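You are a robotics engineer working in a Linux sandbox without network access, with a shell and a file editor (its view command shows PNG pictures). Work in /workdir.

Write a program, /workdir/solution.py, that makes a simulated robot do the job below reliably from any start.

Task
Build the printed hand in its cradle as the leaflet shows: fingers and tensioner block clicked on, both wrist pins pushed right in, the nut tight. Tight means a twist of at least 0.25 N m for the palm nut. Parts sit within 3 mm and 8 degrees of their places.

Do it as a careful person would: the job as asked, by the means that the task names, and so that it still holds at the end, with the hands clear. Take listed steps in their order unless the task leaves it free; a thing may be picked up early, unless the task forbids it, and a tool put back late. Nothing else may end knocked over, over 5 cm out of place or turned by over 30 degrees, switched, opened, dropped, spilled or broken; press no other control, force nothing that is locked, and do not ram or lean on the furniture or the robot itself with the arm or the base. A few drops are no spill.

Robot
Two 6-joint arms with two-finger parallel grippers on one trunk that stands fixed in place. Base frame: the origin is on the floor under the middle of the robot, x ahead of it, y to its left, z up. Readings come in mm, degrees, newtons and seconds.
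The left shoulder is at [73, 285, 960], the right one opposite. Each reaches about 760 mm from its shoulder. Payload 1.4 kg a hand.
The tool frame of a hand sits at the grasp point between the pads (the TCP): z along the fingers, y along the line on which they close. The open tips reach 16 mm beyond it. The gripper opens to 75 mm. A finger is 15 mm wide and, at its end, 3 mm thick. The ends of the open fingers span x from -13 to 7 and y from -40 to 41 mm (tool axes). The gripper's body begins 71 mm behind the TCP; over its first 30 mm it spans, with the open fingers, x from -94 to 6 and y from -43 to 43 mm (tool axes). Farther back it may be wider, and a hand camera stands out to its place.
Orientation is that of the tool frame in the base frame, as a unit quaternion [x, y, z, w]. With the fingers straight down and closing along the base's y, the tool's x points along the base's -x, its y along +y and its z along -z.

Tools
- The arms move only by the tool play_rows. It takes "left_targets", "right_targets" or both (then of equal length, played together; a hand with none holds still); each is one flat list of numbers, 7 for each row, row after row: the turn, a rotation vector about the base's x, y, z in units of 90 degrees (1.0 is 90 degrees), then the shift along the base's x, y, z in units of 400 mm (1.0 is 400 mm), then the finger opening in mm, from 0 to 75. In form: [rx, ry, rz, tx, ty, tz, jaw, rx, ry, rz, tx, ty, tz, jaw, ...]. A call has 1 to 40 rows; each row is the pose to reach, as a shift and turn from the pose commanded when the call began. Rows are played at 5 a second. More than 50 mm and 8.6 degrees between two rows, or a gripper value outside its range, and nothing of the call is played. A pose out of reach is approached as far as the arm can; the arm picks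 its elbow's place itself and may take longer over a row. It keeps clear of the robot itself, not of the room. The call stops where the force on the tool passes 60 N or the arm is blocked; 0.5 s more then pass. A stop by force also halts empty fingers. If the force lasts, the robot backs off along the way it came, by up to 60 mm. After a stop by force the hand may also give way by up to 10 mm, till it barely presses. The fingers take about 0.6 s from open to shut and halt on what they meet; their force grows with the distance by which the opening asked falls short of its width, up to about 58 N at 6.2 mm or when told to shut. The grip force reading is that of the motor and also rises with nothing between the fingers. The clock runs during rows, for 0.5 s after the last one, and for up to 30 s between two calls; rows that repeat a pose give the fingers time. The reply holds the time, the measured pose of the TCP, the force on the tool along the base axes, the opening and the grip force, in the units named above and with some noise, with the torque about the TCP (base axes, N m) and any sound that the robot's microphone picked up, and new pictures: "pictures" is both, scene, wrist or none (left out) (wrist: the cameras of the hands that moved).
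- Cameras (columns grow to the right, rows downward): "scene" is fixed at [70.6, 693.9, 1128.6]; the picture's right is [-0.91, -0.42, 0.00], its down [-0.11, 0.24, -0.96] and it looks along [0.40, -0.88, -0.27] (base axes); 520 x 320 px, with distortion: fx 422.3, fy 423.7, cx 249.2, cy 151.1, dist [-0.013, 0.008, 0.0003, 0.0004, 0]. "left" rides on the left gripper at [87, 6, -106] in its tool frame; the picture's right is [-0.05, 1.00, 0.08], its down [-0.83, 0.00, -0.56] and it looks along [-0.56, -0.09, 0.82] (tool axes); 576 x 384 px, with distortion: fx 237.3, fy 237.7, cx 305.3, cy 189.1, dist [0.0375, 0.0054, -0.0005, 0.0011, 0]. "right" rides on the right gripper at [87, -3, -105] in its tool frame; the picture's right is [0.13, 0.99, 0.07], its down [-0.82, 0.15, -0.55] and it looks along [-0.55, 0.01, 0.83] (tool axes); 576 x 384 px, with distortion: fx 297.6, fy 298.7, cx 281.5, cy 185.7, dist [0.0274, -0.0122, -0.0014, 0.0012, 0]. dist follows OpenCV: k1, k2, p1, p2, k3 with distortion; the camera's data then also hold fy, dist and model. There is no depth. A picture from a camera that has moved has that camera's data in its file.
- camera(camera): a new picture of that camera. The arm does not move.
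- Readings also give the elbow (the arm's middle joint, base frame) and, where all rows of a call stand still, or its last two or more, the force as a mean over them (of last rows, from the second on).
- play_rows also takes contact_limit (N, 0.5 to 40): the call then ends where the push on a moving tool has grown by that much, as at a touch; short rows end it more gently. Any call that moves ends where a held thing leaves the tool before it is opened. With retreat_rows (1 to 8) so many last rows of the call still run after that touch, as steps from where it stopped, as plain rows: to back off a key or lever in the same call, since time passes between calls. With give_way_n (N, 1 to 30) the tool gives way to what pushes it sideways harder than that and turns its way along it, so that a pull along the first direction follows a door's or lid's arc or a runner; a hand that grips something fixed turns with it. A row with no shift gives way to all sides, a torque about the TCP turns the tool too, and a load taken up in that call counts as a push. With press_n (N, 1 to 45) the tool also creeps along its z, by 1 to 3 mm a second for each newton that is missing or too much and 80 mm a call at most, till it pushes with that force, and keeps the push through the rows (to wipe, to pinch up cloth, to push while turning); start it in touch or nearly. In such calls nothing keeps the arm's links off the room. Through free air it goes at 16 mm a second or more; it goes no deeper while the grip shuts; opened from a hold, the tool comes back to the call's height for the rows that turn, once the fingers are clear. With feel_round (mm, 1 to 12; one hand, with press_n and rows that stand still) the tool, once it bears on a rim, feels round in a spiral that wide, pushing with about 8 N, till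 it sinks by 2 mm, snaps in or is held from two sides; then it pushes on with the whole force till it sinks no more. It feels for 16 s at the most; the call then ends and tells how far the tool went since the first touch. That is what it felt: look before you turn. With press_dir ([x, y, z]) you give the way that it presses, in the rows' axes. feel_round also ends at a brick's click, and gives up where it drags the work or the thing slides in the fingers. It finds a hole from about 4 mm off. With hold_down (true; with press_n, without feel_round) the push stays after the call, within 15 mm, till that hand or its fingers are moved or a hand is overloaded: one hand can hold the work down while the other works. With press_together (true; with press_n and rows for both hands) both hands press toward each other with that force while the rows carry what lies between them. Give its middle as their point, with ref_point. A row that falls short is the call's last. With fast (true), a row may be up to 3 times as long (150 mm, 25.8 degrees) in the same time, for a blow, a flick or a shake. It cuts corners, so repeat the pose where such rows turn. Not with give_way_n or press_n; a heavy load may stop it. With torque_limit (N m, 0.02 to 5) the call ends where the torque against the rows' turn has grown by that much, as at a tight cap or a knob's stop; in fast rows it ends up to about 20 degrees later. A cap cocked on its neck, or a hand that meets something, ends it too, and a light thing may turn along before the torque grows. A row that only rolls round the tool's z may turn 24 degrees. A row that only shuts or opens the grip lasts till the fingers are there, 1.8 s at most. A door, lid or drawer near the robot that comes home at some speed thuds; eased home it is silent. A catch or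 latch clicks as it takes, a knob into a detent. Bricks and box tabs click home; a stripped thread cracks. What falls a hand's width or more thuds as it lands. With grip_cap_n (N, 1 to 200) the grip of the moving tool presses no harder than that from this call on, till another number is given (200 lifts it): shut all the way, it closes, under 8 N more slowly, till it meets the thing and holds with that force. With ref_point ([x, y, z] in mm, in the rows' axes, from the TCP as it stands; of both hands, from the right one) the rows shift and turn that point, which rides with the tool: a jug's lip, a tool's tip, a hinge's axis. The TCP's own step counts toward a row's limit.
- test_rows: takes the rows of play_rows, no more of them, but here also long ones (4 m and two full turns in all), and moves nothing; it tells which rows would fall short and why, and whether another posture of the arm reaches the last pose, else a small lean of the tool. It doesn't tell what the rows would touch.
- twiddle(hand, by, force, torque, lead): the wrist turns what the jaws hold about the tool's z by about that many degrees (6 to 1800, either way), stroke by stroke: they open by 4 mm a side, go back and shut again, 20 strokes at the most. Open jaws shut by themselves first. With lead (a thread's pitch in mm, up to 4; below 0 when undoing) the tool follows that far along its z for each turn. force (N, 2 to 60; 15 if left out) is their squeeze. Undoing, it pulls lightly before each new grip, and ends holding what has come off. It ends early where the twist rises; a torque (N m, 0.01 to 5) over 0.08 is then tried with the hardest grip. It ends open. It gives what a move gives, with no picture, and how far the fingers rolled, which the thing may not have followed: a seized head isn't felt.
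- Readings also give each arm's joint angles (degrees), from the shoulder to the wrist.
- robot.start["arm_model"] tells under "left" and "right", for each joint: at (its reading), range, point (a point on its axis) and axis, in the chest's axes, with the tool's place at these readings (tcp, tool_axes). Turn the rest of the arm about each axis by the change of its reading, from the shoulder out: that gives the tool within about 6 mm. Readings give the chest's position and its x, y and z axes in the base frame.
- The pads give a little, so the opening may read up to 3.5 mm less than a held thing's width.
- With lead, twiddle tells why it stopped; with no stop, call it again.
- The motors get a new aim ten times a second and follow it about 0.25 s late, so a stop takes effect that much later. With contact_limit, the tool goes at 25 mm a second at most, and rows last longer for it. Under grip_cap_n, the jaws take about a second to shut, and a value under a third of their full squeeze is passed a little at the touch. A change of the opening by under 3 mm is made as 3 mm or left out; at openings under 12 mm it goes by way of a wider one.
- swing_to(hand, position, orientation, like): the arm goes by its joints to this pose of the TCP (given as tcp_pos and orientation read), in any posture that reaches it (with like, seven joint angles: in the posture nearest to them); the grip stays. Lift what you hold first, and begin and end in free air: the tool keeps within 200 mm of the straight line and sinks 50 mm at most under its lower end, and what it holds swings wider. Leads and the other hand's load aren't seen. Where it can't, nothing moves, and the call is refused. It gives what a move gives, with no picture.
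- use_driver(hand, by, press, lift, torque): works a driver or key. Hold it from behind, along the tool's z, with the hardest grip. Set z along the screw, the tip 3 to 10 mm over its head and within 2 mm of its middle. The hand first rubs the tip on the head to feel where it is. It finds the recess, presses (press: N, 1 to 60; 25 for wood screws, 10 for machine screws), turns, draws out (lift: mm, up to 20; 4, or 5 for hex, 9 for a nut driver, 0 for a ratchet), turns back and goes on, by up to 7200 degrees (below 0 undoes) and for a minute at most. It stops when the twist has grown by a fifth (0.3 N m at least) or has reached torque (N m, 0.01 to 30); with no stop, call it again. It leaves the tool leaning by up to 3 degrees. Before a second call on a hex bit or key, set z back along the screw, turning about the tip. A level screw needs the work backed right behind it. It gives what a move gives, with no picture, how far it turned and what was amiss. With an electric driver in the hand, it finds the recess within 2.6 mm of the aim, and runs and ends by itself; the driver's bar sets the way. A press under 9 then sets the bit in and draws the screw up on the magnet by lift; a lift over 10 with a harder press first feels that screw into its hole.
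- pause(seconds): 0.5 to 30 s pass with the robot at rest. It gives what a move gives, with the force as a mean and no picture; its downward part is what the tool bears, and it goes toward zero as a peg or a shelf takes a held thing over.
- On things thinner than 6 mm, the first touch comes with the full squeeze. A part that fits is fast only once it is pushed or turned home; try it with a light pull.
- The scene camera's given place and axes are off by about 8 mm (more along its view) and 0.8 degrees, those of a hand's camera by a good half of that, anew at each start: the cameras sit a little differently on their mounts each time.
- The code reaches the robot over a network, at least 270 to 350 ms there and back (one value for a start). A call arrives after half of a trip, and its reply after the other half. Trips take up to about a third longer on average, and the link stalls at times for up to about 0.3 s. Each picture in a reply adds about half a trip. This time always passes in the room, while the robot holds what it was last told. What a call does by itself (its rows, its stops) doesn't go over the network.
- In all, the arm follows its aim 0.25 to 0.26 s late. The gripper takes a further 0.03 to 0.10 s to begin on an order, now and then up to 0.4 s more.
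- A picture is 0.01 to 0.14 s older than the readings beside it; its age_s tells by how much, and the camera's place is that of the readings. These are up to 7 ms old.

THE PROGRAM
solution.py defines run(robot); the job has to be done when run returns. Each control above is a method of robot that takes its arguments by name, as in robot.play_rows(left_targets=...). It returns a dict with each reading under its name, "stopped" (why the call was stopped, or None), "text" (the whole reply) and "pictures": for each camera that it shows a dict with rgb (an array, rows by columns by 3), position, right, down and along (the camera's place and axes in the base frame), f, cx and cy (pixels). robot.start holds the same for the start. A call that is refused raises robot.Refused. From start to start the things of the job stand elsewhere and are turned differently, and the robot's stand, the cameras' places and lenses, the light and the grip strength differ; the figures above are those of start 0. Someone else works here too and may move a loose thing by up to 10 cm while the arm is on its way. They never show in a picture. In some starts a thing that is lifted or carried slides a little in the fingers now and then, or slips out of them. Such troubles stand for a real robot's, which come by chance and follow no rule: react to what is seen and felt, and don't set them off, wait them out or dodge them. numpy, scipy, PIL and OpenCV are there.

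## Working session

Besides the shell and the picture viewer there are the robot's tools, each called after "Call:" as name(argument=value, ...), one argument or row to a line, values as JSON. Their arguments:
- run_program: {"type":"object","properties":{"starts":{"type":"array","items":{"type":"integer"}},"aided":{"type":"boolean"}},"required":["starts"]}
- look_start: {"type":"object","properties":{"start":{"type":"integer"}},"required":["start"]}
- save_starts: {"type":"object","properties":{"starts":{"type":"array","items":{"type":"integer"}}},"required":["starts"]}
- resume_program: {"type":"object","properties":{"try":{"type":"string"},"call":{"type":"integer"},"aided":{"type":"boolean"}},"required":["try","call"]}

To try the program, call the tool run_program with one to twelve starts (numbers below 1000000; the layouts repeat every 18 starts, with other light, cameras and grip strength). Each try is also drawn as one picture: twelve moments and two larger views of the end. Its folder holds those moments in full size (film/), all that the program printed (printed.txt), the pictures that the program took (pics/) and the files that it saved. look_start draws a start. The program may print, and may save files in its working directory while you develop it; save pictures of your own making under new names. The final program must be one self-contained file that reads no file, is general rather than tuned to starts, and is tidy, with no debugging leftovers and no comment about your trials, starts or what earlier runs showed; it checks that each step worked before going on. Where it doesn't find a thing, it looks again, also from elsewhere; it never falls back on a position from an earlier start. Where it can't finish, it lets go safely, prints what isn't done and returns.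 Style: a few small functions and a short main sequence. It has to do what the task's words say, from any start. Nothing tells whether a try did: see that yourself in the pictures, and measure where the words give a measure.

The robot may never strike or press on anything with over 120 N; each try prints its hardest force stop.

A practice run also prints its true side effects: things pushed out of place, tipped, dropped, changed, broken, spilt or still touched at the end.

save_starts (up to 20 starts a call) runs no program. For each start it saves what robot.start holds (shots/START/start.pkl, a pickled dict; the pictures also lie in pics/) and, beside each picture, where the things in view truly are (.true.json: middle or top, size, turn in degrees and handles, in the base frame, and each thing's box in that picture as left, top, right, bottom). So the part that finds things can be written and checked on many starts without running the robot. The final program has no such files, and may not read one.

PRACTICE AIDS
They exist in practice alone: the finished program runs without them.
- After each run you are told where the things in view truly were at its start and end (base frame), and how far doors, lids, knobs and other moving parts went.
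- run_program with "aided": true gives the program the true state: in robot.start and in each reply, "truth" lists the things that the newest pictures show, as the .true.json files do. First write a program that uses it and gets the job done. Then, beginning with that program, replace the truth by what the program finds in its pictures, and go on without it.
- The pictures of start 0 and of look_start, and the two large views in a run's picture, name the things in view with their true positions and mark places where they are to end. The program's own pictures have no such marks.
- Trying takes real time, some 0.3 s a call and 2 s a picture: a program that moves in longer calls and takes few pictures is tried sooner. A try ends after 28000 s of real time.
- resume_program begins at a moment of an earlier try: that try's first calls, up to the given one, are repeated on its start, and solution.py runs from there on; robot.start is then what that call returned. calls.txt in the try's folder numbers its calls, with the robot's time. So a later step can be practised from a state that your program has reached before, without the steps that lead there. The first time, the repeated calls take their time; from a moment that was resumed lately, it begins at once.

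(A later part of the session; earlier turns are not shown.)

Call:
run_program(
  starts=[173,174,191,192,209,210,176,182,185,186,188,190],
  aided=true,
)

```text
start 173: the program ran to its end; ended at 2696 s after 1394 calls; force stops 0; side effects: none; picture: runs/043_start173/film.png
truly, at the start (base frame, mm): printed palm middle [455.0, 415.0, 753.0], turned -83.0 degrees; tendon bar middle [308.0, -347.0, 743.0], turned 175.0 degrees; palm cover middle [646.0, 356.0, 740.0], turned 1.0 degrees; forearm cuff middle [615.0, 526.0, 761.0], turned -130.0 degrees; wrist pin middle [587.0, 41.0, 744.0], turned 164.0 degrees; wrist pin middle [460.0, -7.0, 744.0], turned -176.0 degrees; thumb link middle [452.0, -184.0, 744.0], turned 127.0 degrees; thumb tip middle [692.0, 251.0, 744.0], turned 155.0 degrees; finger link middle [462.0, 300.0, 744.0], turned 54.0 degrees; finger tip middle [549.0, -33.0, 744.0], turned -177.0 degrees; finger link middle [318.0, -200.0, 744.0], turned 51.0 degrees; finger tip middle [530.0, -150.0, 744.0], turned -62.0 degrees; finger link middle [460.0, -257.0, 744.0], turned 50.0 degrees; finger tip middle [380.0, 40.0, 744.0], turned 25.0 degrees; finger link middle [516.0, 560.0, 744.0], turned -19.0 degrees; finger tip middle [549.0, 384.0, 744.0], turned -22.0 degrees
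truly, at the end (base frame, mm): printed palm middle [526.0, 156.0, 773.0], turned -97.0 degrees; palm cover middle [515.0, 147.0, 780.0], turned -97.0 degrees; forearm cuff middle [436.0, 156.0, 781.0], turned -96.0 degrees; wrist pin middle [483.0, 189.0, 768.0], turned 19.0 degrees; wrist pin middle [475.0, 115.0, 768.0], turned 16.0 degrees; thumb link middle [543.0, 214.0, 764.0], turned -99.0 degrees; thumb tip middle [566.0, 230.0, 764.0], turned -99.0 degrees; finger link middle [594.0, 179.0, 764.0], turned -97.0 degrees; finger tip middle [631.0, 180.0, 764.0], turned -97.0 degrees; finger link middle [597.0, 150.0, 764.0], turned -98.0 degrees; finger tip middle [638.0, 146.0, 764.0], turned -98.0 degrees; finger link middle [591.0, 123.0, 764.0], turned -94.0 degrees; finger tip middle [629.0, 119.0, 764.0], turned -94.0 degrees; finger link middle [576.0, 97.0, 764.0], turned -98.0 degrees; finger tip middle [605.0, 87.0, 764.0], turned -98.0 degrees; palm nut middle [503.0, 148.0, 790.0], turned -59.0 degrees

start 174: the program ran to its end; ended at 2664 s after 1414 calls; force stops 0; side effects: none; picture: runs/043_start174/film.png
truly, at the start (base frame, mm): printed palm middle [616.0, 276.0, 762.0], turned 114.0 degrees; tendon bar middle [269.0, 106.0, 750.0], turned -91.0 degrees; palm cover middle [659.0, 153.0, 748.0], turned 32.0 degrees; forearm cuff middle [473.0, 92.0, 769.0], turned 77.0 degrees; wrist pin middle [338.0, 149.0, 751.0], turned 139.0 degrees; wrist pin middle [485.0, 292.0, 751.0], turned -105.0 degrees; thumb link middle [337.0, -488.0, 752.0], turned 167.0 degrees; thumb tip middle [453.0, -242.0, 752.0], turned 168.0 degrees; finger link middle [428.0, -438.0, 752.0], turned 111.0 degrees; finger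 tip middle [279.0, -208.0, 752.0], turned -170.0 degrees; finger link middle [285.0, -7.0, 752.0], turned -5.0 degrees; finger tip middle [298.0, -285.0, 752.0], turned 139.0 degrees; finger link middle [535.0, -326.0, 752.0], turned 146.0 degrees; finger tip middle [404.0, -504.0, 752.0], turned 14.0 degrees; finger link middle [395.0, -406.0, 752.0], turned -64.0 degrees; finger tip middle [478.0, -413.0, 752.0], turned -143.0 degrees
truly, at the end (base frame, mm): printed palm middle [486.0, -101.0, 782.0], turned -85.0 degrees; palm cover middle [475.0, -113.0, 788.0], turned -84.0 degrees; forearm cuff middle [396.0, -121.0, 789.0], turned -84.0 degrees; wrist pin middle [443.0, -153.0, 776.0], turned -17.0 degrees; wrist pin middle [436.0, -78.0, 776.0], turned -147.0 degrees; thumb tip middle [508.0, -18.0, 772.0], turned -86.0 degrees; finger link middle [547.0, -64.0, 772.0], turned -86.0 degrees; finger tip middle [584.0, -55.0, 772.0], turned -86.0 degrees; finger link middle [557.0, -91.0, 772.0], turned -84.0 degrees; finger tip middle [598.0, -85.0, 772.0], turned -85.0 degrees; finger link middle [557.0, -120.0, 772.0], turned -85.0 degrees; finger tip middle [595.0, -119.0, 772.0], turned -85.0 degrees; finger link middle [548.0, -149.0, 772.0], turned -84.0 degrees; finger tip middle [579.0, -151.0, 772.0], turned -85.0 degrees; palm nut middle [464.0, -114.0, 799.0], turned -98.0 degrees; tensioner block middle [388.0, -122.0, 813.0], turned -84.0 degrees

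start 191: the program ran to its end; ended at 2780 s after 1433 calls; force stops 2, the hardest at 60 N; side effects: none; picture: runs/043_start191/film.png
truly, at the start (base frame, mm): printed palm middle [455.0, 415.0, 753.0], turned -83.0 degrees; tendon bar middle [308.0, -347.0, 743.0], turned 175.0 degrees; palm cover middle [646.0, 356.0, 740.0], turned 1.0 degrees; forearm cuff middle [615.0, 526.0, 761.0], turned -130.0 degrees; wrist pin middle [587.0, 41.0, 744.0], turned 164.0 degrees; wrist pin middle [460.0, -7.0, 744.0], turned -176.0 degrees; thumb link middle [452.0, -184.0, 744.0], turned 127.0 degrees; thumb tip middle [692.0, 251.0, 744.0], turned 155.0 degrees; finger link middle [462.0, 300.0, 744.0], turned 54.0 degrees; finger tip middle [549.0, -33.0, 744.0], turned -177.0 degrees; finger link middle [318.0, -200.0, 744.0], turned 51.0 degrees; finger tip middle [530.0, -150.0, 744.0], turned -62.0 degrees; finger link middle [460.0, -257.0, 744.0], turned 50.0 degrees; finger tip middle [380.0, 40.0, 744.0], turned 25.0 degrees; finger link middle [516.0, 560.0, 744.0], turned -19.0 degrees; finger tip middle [549.0, 384.0, 744.0], turned -22.0 degrees
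truly, at the end (base frame, mm): printed palm middle [527.0, 156.0, 773.0], turned -97.0 degrees; palm cover middle [514.0, 147.0, 780.0], turned -98.0 degrees; forearm cuff middle [436.0, 156.0, 781.0], turned -96.0 degrees; wrist pin middle [482.0, 189.0, 768.0], turned 22.0 degrees; wrist pin middle [475.0, 115.0, 768.0], turned 151.0 degrees; thumb link middle [543.0, 215.0, 764.0], turned -98.0 degrees; thumb tip middle [565.0, 232.0, 764.0], turned -98.0 degrees; finger link middle [594.0, 180.0, 764.0], turned -96.0 degrees; finger tip middle [630.0, 181.0, 764.0], turned -97.0 degrees; finger link middle [597.0, 151.0, 764.0], turned -97.0 degrees; finger tip middle [638.0, 148.0, 764.0], turned -98.0 degrees; finger link middle [591.0, 124.0, 764.0], turned -98.0 degrees; finger tip middle [628.0, 116.0, 764.0], turned -97.0 degrees; finger link middle [577.0, 98.0, 764.0], turned -97.0 degrees; finger tip middle [606.0, 88.0, 764.0], turned -96.0 degrees; palm nut middle [503.0, 149.0, 790.0], turned -47.0 degrees

start 192: the program ran to its end; ended at 3701 s after 1708 calls; force stops 0; side effects: none; picture: runs/043_start192/film.png
truly, at the start (base frame, mm): printed palm middle [617.0, 276.0, 762.0], turned 114.0 degrees; tendon bar middle [269.0, 106.0, 750.0], turned -91.0 degrees; palm cover middle [659.0, 153.0, 748.0], turned 32.0 degrees; forearm cuff middle [473.0, 92.0, 769.0], turned 77.0 degrees; wrist pin middle [338.0, 149.0, 751.0], turned 139.0 degrees; wrist pin middle [485.0, 292.0, 751.0], turned -105.0 degrees; thumb link middle [337.0, -489.0, 752.0], turned 167.0 degrees; thumb tip middle [453.0, -242.0, 752.0], turned 168.0 degrees; finger link middle [428.0, -439.0, 752.0], turned 111.0 degrees; finger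 tip middle [279.0, -208.0, 752.0], turned -170.0 degrees; finger link middle [285.0, -7.0, 752.0], turned -5.0 degrees; finger tip middle [298.0, -285.0, 752.0], turned 139.0 degrees; finger link middle [535.0, -326.0, 752.0], turned 146.0 degrees; finger tip middle [404.0, -504.0, 752.0], turned 14.0 degrees; finger link middle [395.0, -406.0, 752.0], turned -64.0 degrees; finger tip middle [478.0, -413.0, 752.0], turned -143.0 degrees
truly, at the end (base frame, mm): printed palm middle [486.0, -102.0, 782.0], turned -85.0 degrees; palm cover middle [476.0, -113.0, 788.0], turned -83.0 degrees; forearm cuff middle [396.0, -121.0, 789.0], turned -84.0 degrees; wrist pin middle [436.0, -79.0, 776.0], turned 52.0 degrees; wrist pin middle [443.0, -153.0, 776.0], turned 164.0 degrees; thumb link middle [490.0, -40.0, 772.0], turned -85.0 degrees; thumb tip middle [507.0, -18.0, 772.0], turned -85.0 degrees; finger link middle [547.0, -64.0, 772.0], turned -85.0 degrees; finger tip middle [584.0, -55.0, 772.0], turned -85.0 degrees; finger link middle [557.0, -92.0, 772.0], turned -85.0 degrees; finger link middle [556.0, -121.0, 772.0], turned -85.0 degrees; finger link middle [548.0, -149.0, 772.0], turned -84.0 degrees; finger tip middle [579.0, -152.0, 772.0], turned -84.0 degrees; palm nut middle [464.0, -114.0, 799.0], turned -116.0 degrees; tensioner block middle [388.0, -122.0, 813.0], turned -85.0 degrees

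start 209: the program ran to its end; ended at 2684 s after 1372 calls; force stops 0; side effects: none; picture: runs/043_start209/film.png
truly, at the start (base frame, mm): printed palm middle [455.0, 415.0, 753.0], turned -83.0 degrees; tendon bar middle [308.0, -347.0, 743.0], turned 175.0 degrees; palm cover middle [646.0, 356.0, 740.0], turned 1.0 degrees; forearm cuff middle [615.0, 526.0, 761.0], turned -130.0 degrees; wrist pin middle [587.0, 41.0, 744.0], turned 164.0 degrees; wrist pin middle [460.0, -7.0, 744.0], turned -176.0 degrees; thumb link middle [452.0, -184.0, 744.0], turned 127.0 degrees; thumb tip middle [692.0, 251.0, 744.0], turned 155.0 degrees; finger link middle [462.0, 300.0, 744.0], turned 54.0 degrees; finger tip middle [549.0, -33.0, 744.0], turned -177.0 degrees; finger link middle [318.0, -200.0, 744.0], turned 51.0 degrees; finger tip middle [530.0, -150.0, 744.0], turned -62.0 degrees; finger link middle [460.0, -257.0, 744.0], turned 50.0 degrees; finger tip middle [380.0, 40.0, 744.0], turned 25.0 degrees; finger link middle [516.0, 560.0, 744.0], turned -19.0 degrees; finger tip middle [549.0, 384.0, 744.0], turned -22.0 degrees
truly, at the end (base frame, mm): printed palm middle [526.0, 156.0, 773.0], turned -97.0 degrees; palm cover middle [514.0, 147.0, 780.0], turned -98.0 degrees; forearm cuff middle [436.0, 156.0, 781.0], turned -97.0 degrees; wrist pin middle [483.0, 188.0, 768.0], turned 18.0 degrees; wrist pin middle [475.0, 115.0, 768.0], turned 2.0 degrees; thumb link middle [543.0, 214.0, 764.0], turned -98.0 degrees; thumb tip middle [565.0, 231.0, 764.0], turned -97.0 degrees; finger link middle [594.0, 179.0, 764.0], turned -97.0 degrees; finger tip middle [630.0, 180.0, 764.0], turned -98.0 degrees; finger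 link middle [597.0, 151.0, 764.0], turned -96.0 degrees; finger tip middle [638.0, 148.0, 764.0], turned -96.0 degrees; finger link middle [591.0, 123.0, 764.0], turned -96.0 degrees; finger tip middle [628.0, 117.0, 764.0], turned -96.0 degrees; finger link middle [576.0, 97.0, 764.0], turned -97.0 degrees; finger tip middle [606.0, 87.0, 764.0], turned -96.0 degrees; palm nut middle [503.0, 148.0, 790.0], turned -57.0 degrees

start 210: the program ran to its end; ended at 2165 s after 1088 calls; force stops 0; side effects: none; picture: runs/043_start210/film.png
truly, at the start (base frame, mm): printed palm middle [616.0, 276.0, 762.0], turned 114.0 degrees; tendon bar middle [269.0, 106.0, 750.0], turned -91.0 degrees; palm cover middle [659.0, 153.0, 748.0], turned 32.0 degrees; forearm cuff middle [473.0, 92.0, 769.0], turned 77.0 degrees; wrist pin middle [338.0, 149.0, 751.0], turned 139.0 degrees; wrist pin middle [485.0, 292.0, 751.0], turned -105.0 degrees; thumb link middle [337.0, -488.0, 752.0], turned 167.0 degrees; thumb tip middle [453.0, -242.0, 752.0], turned 168.0 degrees; finger link middle [428.0, -438.0, 752.0], turned 111.0 degrees; finger tip middle [279.0, -208.0, 752.0], turned -170.0 degrees; finger link middle [285.0, -7.0, 752.0], turned -5.0 degrees; finger tip middle [298.0, -285.0, 752.0], turned 139.0 degrees; finger link middle [535.0, -326.0, 752.0], turned 146.0 degrees; finger tip middle [404.0, -504.0, 752.0], turned 14.0 degrees; finger link middle [395.0, -406.0, 752.0], turned -64.0 degrees; finger tip middle [478.0, -413.0, 752.0], turned -143.0 degrees
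truly, at the end (base frame, mm): printed palm middle [486.0, -101.0, 782.0], turned -85.0 degrees; palm cover middle [476.0, -113.0, 788.0], turned -85.0 degrees; forearm cuff middle [396.0, -121.0, 789.0], turned -85.0 degrees; wrist pin middle [443.0, -154.0, 776.0], turned -18.0 degrees; wrist pin middle [436.0, -80.0, 776.0], turned -120.0 degrees; thumb tip middle [507.0, -18.0, 772.0], turned -84.0 degrees; finger link middle [547.0, -64.0, 772.0], turned -84.0 degrees; finger tip middle [584.0, -54.0, 772.0], turned -84.0 degrees; finger link middle [557.0, -91.0, 772.0], turned -85.0 degrees; finger tip middle [598.0, -86.0, 772.0], turned -86.0 degrees; finger link middle [557.0, -120.0, 772.0], turned -85.0 degrees; finger tip middle [595.0, -119.0, 772.0], turned -85.0 degrees; finger link middle [548.0, -149.0, 772.0], turned -85.0 degrees; finger tip middle [579.0, -152.0, 772.0], turned -85.0 degrees; palm nut middle [464.0, -114.0, 799.0], turned 45.0 degrees; tensioner block middle [389.0, -122.0, 813.0], turned -85.0 degrees

start 176: the program ran to its end; ended at 2796 s after 1420 calls; force stops 0; side effects: none; picture: runs/043_start176/film.png
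truly, at the start (base frame, mm): printed palm middle [709.0, 534.0, 758.0], turned -54.0 degrees; tendon bar middle [630.0, 581.0, 747.0], turned 151.0 degrees; palm cover middle [540.0, 446.0, 745.0], turned 25.0 degrees; forearm cuff middle [392.0, 460.0, 765.0], turned -19.0 degrees; wrist pin middle [443.0, 0.0, 748.0], turned 60.0 degrees; wrist pin middle [433.0, 122.0, 749.0], turned 95.0 degrees; thumb link middle [499.0, 376.0, 749.0], turned -122.0 degrees; thumb tip middle [617.0, 308.0, 749.0], turned 133.0 degrees; finger link middle [609.0, -66.0, 749.0], turned 20.0 degrees; finger tip middle [291.0, -87.0, 749.0], turned 145.0 degrees; finger link middle [455.0, -94.0, 749.0], turned 138.0 degrees; finger tip middle [300.0, 325.0, 749.0], turned 116.0 degrees; finger link middle [315.0, -201.0, 749.0], turned -106.0 degrees; finger tip middle [420.0, 574.0, 749.0], turned -95.0 degrees; finger link middle [271.0, -14.0, 749.0], turned 56.0 degrees; finger tip middle [601.0, -203.0, 749.0], turned -58.0 degrees
truly, at the end (base frame, mm): printed palm middle [481.0, 219.0, 777.0], turned -93.0 degrees; palm cover middle [470.0, 210.0, 783.0], turned -93.0 degrees; forearm cuff middle [395.0, 214.0, 784.0], turned -92.0 degrees; wrist pin middle [434.0, 175.0, 772.0], turned -159.0 degrees; wrist pin middle [437.0, 247.0, 772.0], turned -117.0 degrees; thumb link middle [493.0, 276.0, 768.0], turned -93.0 degrees; thumb tip middle [513.0, 295.0, 768.0], turned -91.0 degrees; finger link middle [544.0, 246.0, 768.0], turned -93.0 degrees; finger tip middle [579.0, 250.0, 768.0], turned -94.0 degrees; finger link middle [549.0, 219.0, 768.0], turned -93.0 degrees; finger tip middle [589.0, 219.0, 768.0], turned -93.0 degrees; finger link middle [545.0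, 192.0, 768.0], turned -94.0 degrees; finger tip middle [582.0, 187.0, 768.0], turned -95.0 degrees; finger link middle [533.0, 166.0, 768.0], turned -94.0 degrees; finger tip middle [562.0, 159.0, 768.0], turned -95.0 degrees; palm nut middle [459.0, 210.0, 793.0], turned -73.0 degrees

start 182: the program ran to its end; ended at 1894 s after 1062 calls; force stops 0; side effects: none; picture: runs/043_start182/film.png
truly, at the start (base frame, mm): printed palm middle [276.0, -181.0, 764.0], turned 53.0 degrees; tendon bar middle [360.0, -467.0, 754.0], turned 103.0 degrees; palm cover middle [352.0, 9.0, 752.0], turned -101.0 degrees; forearm cuff middle [461.0, -92.0, 771.0], turned 14.0 degrees; wrist pin middle [439.0, -225.0, 755.0], turned -110.0 degrees; wrist pin middle [318.0, -536.0, 755.0], turned 60.0 degrees; thumb link middle [239.0, 29.0, 756.0], turned -161.0 degrees; thumb tip middle [197.0, -331.0, 756.0], turned -137.0 degrees; finger link middle [386.0, 136.0, 756.0], turned 36.0 degrees; finger tip middle [192.0, -545.0, 756.0], turned 128.0 degrees; finger link middle [248.0, -474.0, 756.0], turned -65.0 degrees; finger tip middle [370.0, -559.0, 756.0], turned 174.0 degrees; finger link middle [436.0, -482.0, 756.0], turned -3.0 degrees; finger tip middle [518.0, 59.0, 756.0], turned 50.0 degrees; finger link middle [412.0, -720.0, 756.0], turned 127.0 degrees; finger tip middle [258.0, -583.0, 756.0], turned 23.0 degrees
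truly, at the end (base frame, mm): printed palm middle [366.0, -342.0, 783.0], turned -93.0 degrees; palm cover middle [356.0, -351.0, 789.0], turned -94.0 degrees; forearm cuff middle [282.0, -347.0, 790.0], turned -94.0 degrees; wrist pin middle [320.0, -383.0, 778.0], turned 17.0 degrees; thumb tip middle [397.0, -269.0, 774.0], turned -93.0 degrees; finger link middle [428.0, -317.0, 774.0], turned -93.0 degrees; finger tip middle [462.0, -313.0, 774.0], turned -93.0 degrees; finger link middle [433.0, -343.0, 774.0], turned -94.0 degrees; finger tip middle [471.0, -344.0, 774.0], turned -94.0 degrees; finger link middle [428.0, -369.0, 774.0], turned -94.0 degrees; finger tip middle [464.0, -374.0, 774.0], turned -95.0 degrees; finger link middle [417.0, -395.0, 774.0], turned -94.0 degrees; finger tip middle [445.0, -402.0, 774.0], turned -93.0 degrees; palm nut middle [345.0, -351.0, 799.0], turned -24.0 degrees; tensioner block middle [275.0, -346.0, 812.0], turned -93.0 degrees; switch board middle [483.0, 697.0, 757.0], turned -97.0 degrees

start 185: the program ran to its end; ended at 2074 s after 1077 calls; force stops 0; side effects: none; picture: runs/043_start185/film.png
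truly, at the start (base frame, mm): printed palm middle [264.0, -137.0, 751.0], turned -92.0 degrees; tendon bar middle [339.0, -494.0, 739.0], turned 175.0 degrees; palm cover middle [428.0, -119.0, 737.0], turned 84.0 degrees; forearm cuff middle [656.0, 8.0, 758.0], turned -113.0 degrees; wrist pin middle [495.0, -90.0, 740.0], turned -69.0 degrees; wrist pin middle [367.0, 53.0, 740.0], turned 79.0 degrees; thumb link middle [590.0, -632.0, 741.0], turned -103.0 degrees; thumb tip middle [266.0, -369.0, 741.0], turned 63.0 degrees; finger link middle [403.0, -684.0, 741.0], turned -57.0 degrees; finger tip middle [273.0, -20.0, 741.0], turned 61.0 degrees; finger link middle [409.0, -472.0, 741.0], turned -10.0 degrees; finger tip middle [472.0, -561.0, 741.0], turned 153.0 degrees; finger link middle [292.0, -641.0, 741.0], turned 149.0 degrees; finger tip middle [372.0, -547.0, 741.0], turned 17.0 degrees; finger link middle [496.0, -438.0, 741.0], turned 30.0 degrees; finger tip middle [421.0, 152.0, 741.0], turned 150.0 degrees
truly, at the end (base frame, mm): printed palm middle [448.0, -309.0, 771.0], turned -88.0 degrees; palm cover middle [438.0, -320.0, 777.0], turned -88.0 degrees; forearm cuff middle [357.0, -324.0, 778.0], turned -87.0 degrees; wrist pin middle [403.0, -359.0, 765.0], turned 160.0 degrees; thumb link middle [456.0, -248.0, 761.0], turned -88.0 degrees; thumb tip middle [475.0, -226.0, 761.0], turned -88.0 degrees; finger link middle [512.0, -274.0, 761.0], turned -88.0 degrees; finger tip middle [549.0, -268.0, 761.0], turned -88.0 degrees; finger link middle [521.0, -302.0, 761.0], turned -89.0 degrees; finger tip middle [562.0, -300.0, 761.0], turned -90.0 degrees; finger link middle [519.0, -331.0, 761.0], turned -88.0 degrees; finger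 tip middle [558.0, -333.0, 761.0], turned -90.0 degrees; finger link middle [509.0, -360.0, 761.0], turned -89.0 degrees; finger tip middle [540.0, -365.0, 761.0], turned -90.0 degrees; palm nut middle [426.0, -320.0, 788.0], turned -57.0 degrees; tensioner block middle [349.0, -325.0, 802.0], turned 94.0 degrees

start 186: the program ran to its end; ended at 2817 s after 1388 calls; force stops 1, the hardest at 60 N; side effects: none; picture: runs/043_start186/film.png
truly, at the start (base frame, mm): printed palm middle [398.0, -82.0, 766.0], turned 105.0 degrees; tendon bar middle [691.0, -341.0, 756.0], turned 20.0 degrees; palm cover middle [519.0, -45.0, 753.0], turned 7.0 degrees; forearm cuff middle [686.0, 97.0, 773.0], turned -155.0 degrees; wrist pin middle [409.0, -552.0, 757.0], turned -38.0 degrees; wrist pin middle [452.0, -574.0, 757.0], turned 21.0 degrees; thumb link middle [390.0, -367.0, 757.0], turned 36.0 degrees; thumb tip middle [639.0, -59.0, 757.0], turned -40.0 degrees; finger link middle [548.0, -345.0, 757.0], turned 75.0 degrees; finger tip middle [421.0, -643.0, 757.0], turned 96.0 degrees; finger link middle [649.0, -586.0, 757.0], turned -147.0 degrees; finger tip middle [430.0, 90.0, 757.0], turned -89.0 degrees; finger link middle [623.0, -493.0, 757.0], turned -12.0 degrees; finger tip middle [510.0, -449.0, 757.0], turned 175.0 degrees; finger link middle [366.0, 149.0, 757.0], turned -14.0 degrees; finger tip middle [631.0, -126.0, 757.0], turned 12.0 degrees
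truly, at the end (base frame, mm): printed palm middle [527.0, -236.0, 785.0], turned -88.0 degrees; palm cover middle [516.0, -247.0, 791.0], turned -88.0 degrees; forearm cuff middle [443.0, -250.0, 792.0], turned -88.0 degrees; wrist pin middle [485.0, -283.0, 780.0], turned 161.0 degrees; thumb link middle [533.0, -180.0, 776.0], turned -88.0 degrees; thumb tip middle [551.0, -160.0, 776.0], turned -87.0 degrees; finger link middle [586.0, -204.0, 776.0], turned -87.0 degrees; finger tip middle [620.0, -197.0, 776.0], turned -86.0 degrees; finger link middle [593.0, -230.0, 776.0], turned -87.0 degrees; finger tip middle [632.0, -226.0, 776.0], turned -87.0 degrees; finger link middle [592.0, -257.0, 776.0], turned -88.0 degrees; finger tip middle [628.0, -258.0, 776.0], turned -89.0 degrees; finger link middle [582.0, -284.0, 776.0], turned -88.0 degrees; finger tip middle [611.0, -288.0, 776.0], turned -88.0 degrees; palm nut middle [506.0, -247.0, 801.0], turned 94.0 degrees; tensioner block middle [435.0, -250.0, 814.0], turned -88.0 degrees

start 188: the program ran to its end; ended at 4191 s after 2009 calls; force stops 1, the hardest at 65 N; side effects: none; picture: runs/043_start188/film.png
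truly, at the start (base frame, mm): printed palm middle [286.0, -71.0, 753.0], turned 80.0 degrees; tendon bar middle [366.0, -699.0, 743.0], turned -103.0 degrees; palm cover middle [426.0, -38.0, 740.0], turned -14.0 degrees; forearm cuff middle [590.0, 30.0, 761.0], turned -74.0 degrees; wrist pin middle [479.0, -466.0, 744.0], turned -106.0 degrees; thumb link middle [411.0, -510.0, 744.0], turned 25.0 degrees; thumb tip middle [488.0, -382.0, 744.0], turned 47.0 degrees; finger link middle [561.0, -342.0, 744.0], turned 110.0 degrees; finger tip middle [400.0, 63.0, 744.0], turned 80.0 degrees; finger link middle [531.0, -699.0, 744.0], turned 115.0 degrees; finger tip middle [582.0, 133.0, 744.0], turned 129.0 degrees; finger link middle [382.0, 145.0, 744.0], turned 9.0 degrees; finger tip middle [288.0, 100.0, 744.0], turned -117.0 degrees; finger link middle [230.0, -307.0, 744.0], turned 175.0 degrees; finger tip middle [239.0, -751.0, 744.0], turned -29.0 degrees; palm nut middle [299.0, -558.0, 742.0], turned -5.0 degrees
truly, at the end (base frame, mm): printed palm middle [338.0, -432.0, 756.0], turned -59.0 degrees; palm cover middle [334.0, -447.0, 762.0], turned -59.0 degrees; forearm cuff middle [325.0, -283.0, 781.0], turned -86.0 degrees; wrist pin middle [370.0, -320.0, 767.0], turned 127.0 degrees; thumb link middle [315.0, -376.0, 750.0], turned -59.0 degrees; finger link middle [376.0, -372.0, 750.0], turned -60.0 degrees; finger tip middle [404.0, -349.0, 751.0], turned -58.0 degrees; finger link middle [396.0, -392.0, 749.0], turned -60.0 degrees; finger tip middle [430.0, -370.0, 750.0], turned -59.0 degrees; finger link middle [408.0, -418.0, 747.0], turned -59.0 degrees; finger tip middle [442.0, -400.0, 748.0], turned -60.0 degrees; finger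 link middle [413.0, -447.0, 746.0], turned -59.0 degrees; finger tip middle [442.0, -436.0, 746.0], turned -60.0 degrees; palm nut middle [324.0, -454.0, 777.0], turned 115.0 degrees; tensioner block middle [317.0, -283.0, 804.0], turned -86.0 degrees; switch board middle [420.0, 777.0, 745.0], turned -91.0 degrees

start 190: the program ran to its end; ended at 2190 s after 1167 calls; force stops 0; side effects: none; picture: runs/043_start190/film.png
truly, at the start (base frame, mm): printed palm middle [605.0, -47.0, 762.0], turned -68.0 degrees; tendon bar middle [449.0, -140.0, 750.0], turned 168.0 degrees; palm cover middle [477.0, -20.0, 748.0], turned -9.0 degrees; forearm cuff middle [294.0, -138.0, 770.0], turned -167.0 degrees; wrist pin middle [500.0, 141.0, 751.0], turned -151.0 degrees; wrist pin middle [499.0, -465.0, 751.0], turned -78.0 degrees; thumb link middle [604.0, -208.0, 752.0], turned -29.0 degrees; thumb tip middle [370.0, -629.0, 752.0], turned -7.0 degrees; finger link middle [491.0, -591.0, 752.0], turned 25.0 degrees; finger tip middle [381.0, -460.0, 752.0], turned 132.0 degrees; finger link middle [328.0, -531.0, 752.0], turned -73.0 degrees; finger tip middle [433.0, -693.0, 752.0], turned 72.0 degrees; finger link middle [305.0, -673.0, 752.0], turned 62.0 degrees; finger tip middle [336.0, -23.0, 752.0], turned 113.0 degrees; finger link middle [256.0, -367.0, 752.0], turned -160.0 degrees; finger tip middle [266.0, 20.0, 752.0], turned -61.0 degrees
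truly, at the end (base frame, mm): printed palm middle [465.0, -299.0, 784.0], turned -84.0 degrees; palm cover middle [454.0, -311.0, 790.0], turned -85.0 degrees; forearm cuff middle [369.0, -320.0, 792.0], turned -84.0 degrees; wrist pin middle [420.0, -354.0, 778.0], turned -16.0 degrees; thumb tip middle [487.0, -210.0, 773.0], turned -84.0 degrees; finger link middle [530.0, -258.0, 773.0], turned -84.0 degrees; finger tip middle [569.0, -248.0, 773.0], turned -84.0 degrees; finger link middle [540.0, -287.0, 773.0], turned -84.0 degrees; finger tip middle [584.0, -281.0, 773.0], turned -85.0 degrees; finger link middle [540.0, -318.0, 773.0], turned -85.0 degrees; finger tip middle [582.0, -317.0, 773.0], turned -85.0 degrees; finger link middle [532.0, -349.0, 773.0], turned -84.0 degrees; finger tip middle [565.0, -351.0, 773.0], turned -84.0 degrees; palm nut middle [441.0, -312.0, 802.0], turned 114.0 degrees; tensioner block middle [361.0, -321.0, 817.0], turned -84.0 degrees; switch board middle [400.0, 746.0, 752.0], turned -88.0 degrees
```

```bash
cd /workdir; tail -qn1 runs/043_start*/log.txt; python3 dev/brief.py 043
```

```text
The hand is built.
The hand is built.
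The hand is built.
The hand is built.
The hand is built.
The hand is built.
Not done: nut, second wrist pin
The hand is built.
The hand is built.
The hand is built.
The hand is built.
The hand is built.
173:  | 50 palmL. | 82 glLBsB. | 131 yl+LB(pop)sBBbBBsbB. | 244 ol+LBbBBbssB. | 336 rl+LBbsB. | 414 pl+LBsB. | 487 gtLB(pop)bsBBbBBsB. | 574 yt+LBsB. | 647 ot+Ls. | 703 rtLBbsB. | 756 pt+LBsB. | 836 tb+L. | 893 coverL. | 932 nutLwwwwwwwwwww. | 1143 cuff+L. | 1194 fwp+L. f0.0 | 1255 swp+L. f2.8 s-1.0t f-0.8 s0.5 | 1333 tb?++sL. f-0.2 s1.5
174:  | 51 palm++?+?? <nd was held up>+LLLLLL. | 251 glLBsB. | 298 yl?++LB(pop)sB. | 366 olLBbsB. | 413 rl+LBbsB. | 482 plLBsB. | 537 gtLBbsB. | 588 yt+LBbBBsB. | 676 ot+?+?LLBbsB. | 768 rtLBbsB. | 814 ptLBsB. | 869 tb+L. | 917 cover+L. | 971 nut+Lwwwwwwwwww. | 1170 cuff+L. | 1230 fwp+L. f0.0 | 1285 swp+L. f3.0 sinft f0.8 s-0.5 | 1356 tbLBsB. f1.8 s1.2t f0.2 s1.2
176:  | 64 palm+L. | 114 gl+LBsB. | 181 yl+LBsB. | 248 ol+LBsB. | 318 rl+LBsB. | 394 plLs. | 422 gt+LBsB. | 506 ytLBBBbBBB < did not click>+?? <he grip missed>?+?+?LLLLLL < did not go in>?+LBsB. | 790 ot+Ls. | 841 rtLBsB. | 899 pt+LBsB. | 960 tb+L. | 1013 coverL. | 1042 nutLLwwwwwwww. | 1204 cuffL. | 1236 fwpLL. f2.0t f0.0 | 1307 swp?+L. f1.2 s5.0t f1.2 s1.2 | 1357 tbLBsB. f1.2 s2.2t f1.2 s1.0
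182:  | 61 palmL. | 91 gl+LBsB. | 153 ylLs. | 182 olLs. | 206 rl+Ls. | 259 plLs. | 288 gt+Ls. | 335 yt+Ls. | 390 otLLBsB. | 444 rtLBsB. | 490 pt+LBsB. | 551 tbL. | 578 coverL. | 607 nutLwwwwwwwwwwwwwww. | 902 cuffL. | 935 fwpL. f-0.2 | 964 swpL. f3.5 s0.8t f-0.5 s1.2 | 1007 tbLBsB. f-0.5 s1.8t f-0.2 s-0.2
185:  | 42 palmL. | 71 gl+LBsB. | 136 ylsL. | 163 olsL. | 191 rlsL. | 219 pl+Ls. | 266 gt+LBsB. | 341 yt+Ls. | 385 otLs. | 415 rtLs. | 446 pt+LBsB. | 511 tbL. | 544 coverL. | 572 nutL(pop)swwwwwwwwww. | 751 cuff+LLLL. | 841 fwp+L. f-0.2 | 898 swpLL. f4.5 s1.8t f1.0 s3.8t f2.0 s-0.8t f0.5 s-1.0 | 988 tbLBsB. f1.2 s0.2t f2.0 s0.8t f0.5 sinft f0.8 s-0.5
186:  | 82 palm+L. | 136 glLBsB. | 178 yl+LBsB. | 243 ol+LBsB. | 305 rl+LBsB. | 371 pl+LBsB. | 438 gt+LBsB. | 506 ytLBsB. | 558 otLBBBbsB. | 640 rt+LBsB. | 705 pt+LBsB. | 774 tb+L. | 824 coverL. | 853 nut+Lwwwwwwwwwwww. | 1091 cuff?+++LL. | 1176 fwp <nd was held up>++L. f2.0t f-0.2 | 1272 swp+L. f1.2 s1.2 | 1326 tbsL. f2.0 s2.5t f1.8 s0.0t f0.0 s-0.2
188: NO:second wrist pin  | 146 palm+L. | 199 glLBsB. | 246 ylLs. | 276 ol+Ls. | 324 rl+Ls. | 379 pl+Ls. | 429 gt+LBsB. | 495 ytLBsB. | 543 ot+LBsB. | 616 rt?++LBsB. | 692 pt+LBsB. | 768 tbL. | 802 coverL. | 839 nutL < in its cradle>?+ <nd was held up>+?+?+ <nd was held up>?+ <nd was held up>+ <nd was held up> FAIL | 985 cuff+D <e measured one>?+LLLLLL < did not go in>+L. | 1162 fwpL. f1.5 < was not found> < was not found> < was not found> < was not found> < was not found> FAIL | 1952 tbLBsB.t
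190:  | 41 palm?++L. | 108 glLBsB. | 153 yl+LBsB. | 226 olLBsB. | 272 rl+Ls. | 318 pl+Ls. | 370 gt+LBBBsB. | 459 yt+LBsB. | 535 ot+Ls. | 582 rtLs. | 616 pt+LBsB. | 684 tbL. | 714 coverL. | 742 nutLwwwwwwwww. | 910 cuffLL. | 951 fwp+LLLL. f1.2 | 1046 swp+L. f1.8 s-0.2t f1.0 s0.0 | 1110 tbLBsB. f0.2 s0.8t f0.0 s1.2
191:  | 57 palmL. | 90 glLBsB. | 138 yl+LB(pop)sBBBBBBBBsB. | 287 ol+LBbBBbsB. | 382 rl+LBbBBbsB. | 466 pl+LBsB. | 542 gtLs. | 576 yt+sL. | 632 ot+Ls. | 691 rt?++Ls. | 765 pt <he grip missed>?++Ls. | 839 tb+L. | 898 coverL. | 931 nutLwwwwwwwwww. | 1153 cuff+L. | 1205 fwp+LL. f0.5 | 1287 swp+L. f4.2 s-0.5t f0.0 s-0.2 | 1363 tb?+?+LBsB. f0.8 s0.5
192:  | 41 palmD(thud) <e measured one>?+?+??++L. | 139 glLLBsB. | 197 yl+LBsB. | 273 olsL. | 307 rl+Ls. | 356 plLs. | 390 gtLBsB. | 447 yt+LBsB. | 523 ot+?+??+?++LLLLLL < did not go in>++?+?+?+?+?++? <d not be taken>+?+?LBsB. | 840 rt?+??LLLLLL < did not go in>?++LBsB. | 1007 ptLBsB. | 1062 tb+L. | 1121 cover+L. | 1180 nut+Lwwwwwwwwww. | 1408 cuff+L. | 1474 fwp+L. f-0.5 | 1529 swp+L. f0.8 s3.2t f1.5 s1.2 | 1608 tb?+?LBsB. f1.0 s1.8t f1.8 s-0.2t f-0.2 s-0.2
209:  | 85 palmL. | 116 glLBsB. | 163 yl+Ls. | 214 ol+LBsB. | 295 rl+Ls. | 338 pl+Ls. | 393 gtLBsB. | 443 yt+LBsB. | 512 ot+LBBBbBBbsB. | 628 rtLBbsB. | 687 ptD(thud) <e measured one>?+++LBsbB. | 811 tb+L. | 861 coverL. | 892 nutLwwwwwwwwwww. | 1090 cuff+L. | 1138 fwp+L. f2.2t f-0.2 | 1224 swp+L. f1.0 s-1.0 | 1279 tb?+?+sL. f2.0 s4.8t f2.5 s0.8t f0.0 s1.2
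210:  | 41 palm++?+L. | 127 glLBsB. | 175 yl+Ls. | 225 olLBsB. | 275 rl+Ls. | 322 plLs. | 352 gtLs. | 383 yt+sL. | 429 ot+Ls. | 480 rtsL. | 509 ptLs. | 538 tb+L. | 596 cover+L. | 650 nut+Lwwwwwwwwww. | 849 cuff+L. | 907 fwp+L. f-1.0 | 963 swp+L. f3.0 s-1.0t f0.8 s-1.0 | 1033 tb?+?LBsB. f1.0 s-0.5
```

```bash
cd /workdir; sed -n '1,/STOCK/p' runs/043_start188/log.txt | cut -c1-220; sed -n '/PLAN nut/,/PLAN cuff/p' runs/043_start188/log.txt | cut -c1-200 | head -70
```

```text
  #47 find first wrist pin 3v 0.39 [479 -468 744 73 0] | true [-1.1 -0.4 0.5] -106 90
  #54 find second wrist pin 3v 0.00 NOT FOUND 
  #61 find second wrist pin 3v 0.00 NOT FOUND 
  #68 find second wrist pin 3v 0.00 NOT FOUND 
  #85 find second wrist pin 8v 0.35 [585 -197 744 -93 0] 
  #92 find second wrist pin 3v 0.00 NOT FOUND 
  #99 find second wrist pin 3v 0.00 NOT FOUND 
  #106 find second wrist pin 3v 0.00 NOT FOUND 
  #127 find second wrist pin 8v 0.00 NOT FOUND 
  #136 find second wrist pin 3v 0.00 NOT FOUND 
  #146 find second wrist pin 3v 0.00 NOT FOUND 
HUES link green 134>125 yellow 51>51 orange 24>24 red 5>5 purple -92>265
HUES tip green 126>125 yellow 50>50 orange 25>25 red 6>6 purple -94>265
STOCK scale 0.931 level 735.9 [390 -280 754 3 0] [628 -283 736 6 0] 0.49 0.41 0.44 0.45 0.36 0.35 0.33 0.39 0.29 0.39 0.36 0.39 0.73 0.44 0.65 0.39 NO:second wrist pin 0.39
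#839 t=185 PLAN nut at [299 -559 736 -109 1] right cost 1 w 23 lean -0  
  #841 confirm True e=0.83 c=0.65 lat 0.2 ray 0.9 rot 0.9 
  #844 confirm True e=0.69 c=0.68 lat 0.2 ray -2.8 rot 0.9 
  #848 hold w=22.7 e=0.68 c=0.75 lat 0.7 ray -0.3 rot 0.9 [0.1 -0.6 -0.0 -1.2 -0.2 -0.2] 
  #851 hold w=22.7 e=0.55 c=0.76 lat 0.2 ray 0.1 rot 4.3 [0.6 2.6 -0.0 -1.9 -0.0 -0.4] 
  #853 hold w=22.7 e=0.65 c=0.74 lat 0.0 ray -0.2 rot 2.7 [0.3 3.9 -0.1 -2.1 -0.1 -0.4] 
  #853 SEAT 0 e=0.55 st=0.00 [0.3 -0.8 -0.1 0.4 -0.1 0.7]
  #858 hold w=22.7 e=0.53 c=0.79 lat 0.1 ray -1.3 rot 2.7 [0.0 4.5 -0.1 -2.2 -0.2 -0.4] 
  #858 LOWER nut [-0.6 2.5 -0.5 -1.5 -1.0 0.5] base [0.4 -2.0 0.4 1.6 0.4 1.3]
  #860 hold w=22.7 e=0.57 c=0.77 lat 0.1 ray -1.8 rot 2.6 [-0.1 6.4 -0.1 -2.5 -0.3 -0.4] 
  #864 hold w=22.7 e=0.68 c=0.61 lat 0.3 ray -2.8 rot 3.3 [-0.2 4.8 -0.1 -2.2 -0.2 -0.5] 
  #864 SEAT 1 e=0.40 st=0.00 [1.2 -1.5 0.6 0.4 -1.3 11.4]
nut: the hand is not in its cradle
  #867 hold w=22.7 e=0.65 c=0.73 lat 0.2 ray -1.4 rot 1.7 [0.0 6.0 -0.1 -2.5 -0.1 -0.6] 
  #873 confirm False e=0.26 c=0.23 lat 7.6 ray -1.1 rot 1.5 
  #873 find nut 1v 0.27 [431 -428 748 110 90] 
  #875 SEAT 0 e=0.11 st=0.00 [-0.8 -0.2 -3.6 -4.0 3.7 -0.5]
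#875 t=207 PLAN nut at [431 -428 748 110 90] right cost 3 w 23 lean -18  relay [430 -420 741 60 23]
  #877 confirm True e=0.53 c=0.71 lat 6.3 ray -0.3 rot 3.1 
  #880 confirm True e=0.39 c=0.89 lat 4.7 ray -0.2 rot 3.6 
  #882 confirm True e=0.41 c=0.88 lat 0.6 ray -1.0 rot 1.7 
nut: the hand was held up
  #898 confirm True e=0.53 c=0.56 lat 3.7 ray -2.2 rot 1.3 
  #898 find nut 1v 0.34 [426 -441 748 112 90] 
  #900 SEAT 0 e=0.12 st=0.00 [0.8 1.2 -3.2 -4.2 3.1 9.0]
#900 t=218 PLAN nut at [426 -441 748 112 90] right cost 9 w 23 lean 30  relay [410 -440 741 45 23]
  #902 confirm False e=0.21 c=0.67 lat 6.6 ray -1.4 rot 2.4 
  #902 find nut 1v 0.32 [459 -434 736 -1 0] 
#902 t=220 PLAN nut at [459 -434 736 -1 0] right cost 1 w 23 lean -0  
  #905 confirm False e=0.29 c=0.61 lat 8.2 ray 0.8 rot 1.3 
  #905 find nut 1v 0.38 [452 -424 748 112 90] 
#905 t=224 PLAN nut at [452 -424 748 112 90] right cost 6 w 23 lean -22  relay [430 -420 741 15 23]
  #908 confirm True e=0.47 c=0.40 lat 0.7 ray -1.4 rot 2.7 
  #911 confirm True e=0.54 c=0.63 lat 5.9 ray 1.3 rot 4.3 
  #913 confirm True e=0.46 c=0.69 lat 3.7 ray -0.0 rot 0.7 
nut: the hand was held up
  #929 confirm False e=0.32 c=0.40 lat 10.8 ray 0.6 rot 1.2 
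  #929 find nut 1v 0.44 [415 -420 748 112 90] 
  #931 SEAT 0 e=0.10 st=0.00 [2.1 0.9 -3.9 -11.1 3.5 5.5]
#931 t=234 PLAN nut at [415 -420 748 112 90] right cost 18 w 23 lean -18  relay [410 -420 741 45 23]
  #933 confirm True e=0.62 c=0.69 lat 4.5 ray -0.5 rot 2.6 
  #936 confirm True e=0.50 c=0.85 lat 6.0 ray -1.3 rot 6.1 
  #938 confirm True e=0.45 c=0.88 lat 3.0 ray -1.2 rot 1.5 
nut: the hand was held up
  #954 confirm True e=0.52 c=0.51 lat 7.0 ray -1.1 rot 2.1 
  #954 find nut 1v 0.00 NOT FOUND 
  #961 find nut 3v 0.42 [417 -421 748 -119 90] 
  #963 SEAT 0 e=0.11 st=0.00 [-0.6 1.3 -3.0 -5.6 2.2 12.4]
#963 t=248 PLAN nut at [417 -421 748 -119 90] right cost 21 w 23 lean -22  relay [410 -420 741 0 23]
  #965 confirm True e=0.63 c=0.34 lat 3.2 ray -4.3 rot 0.6 
  #968 confirm True e=0.54 c=0.67 lat 5.1 ray -2.4 rot 2.2 
  #970 confirm True e=0.54 c=0.74 lat 1.4 ray -1.3 rot 0.8 
nut: the hand was held up
NOT DONE nut
#985 t=255 PLAN cuff at [584 28 736 16 1] right cost 8 w 14 lean 36  relay [484 -44 736 30 0]
```

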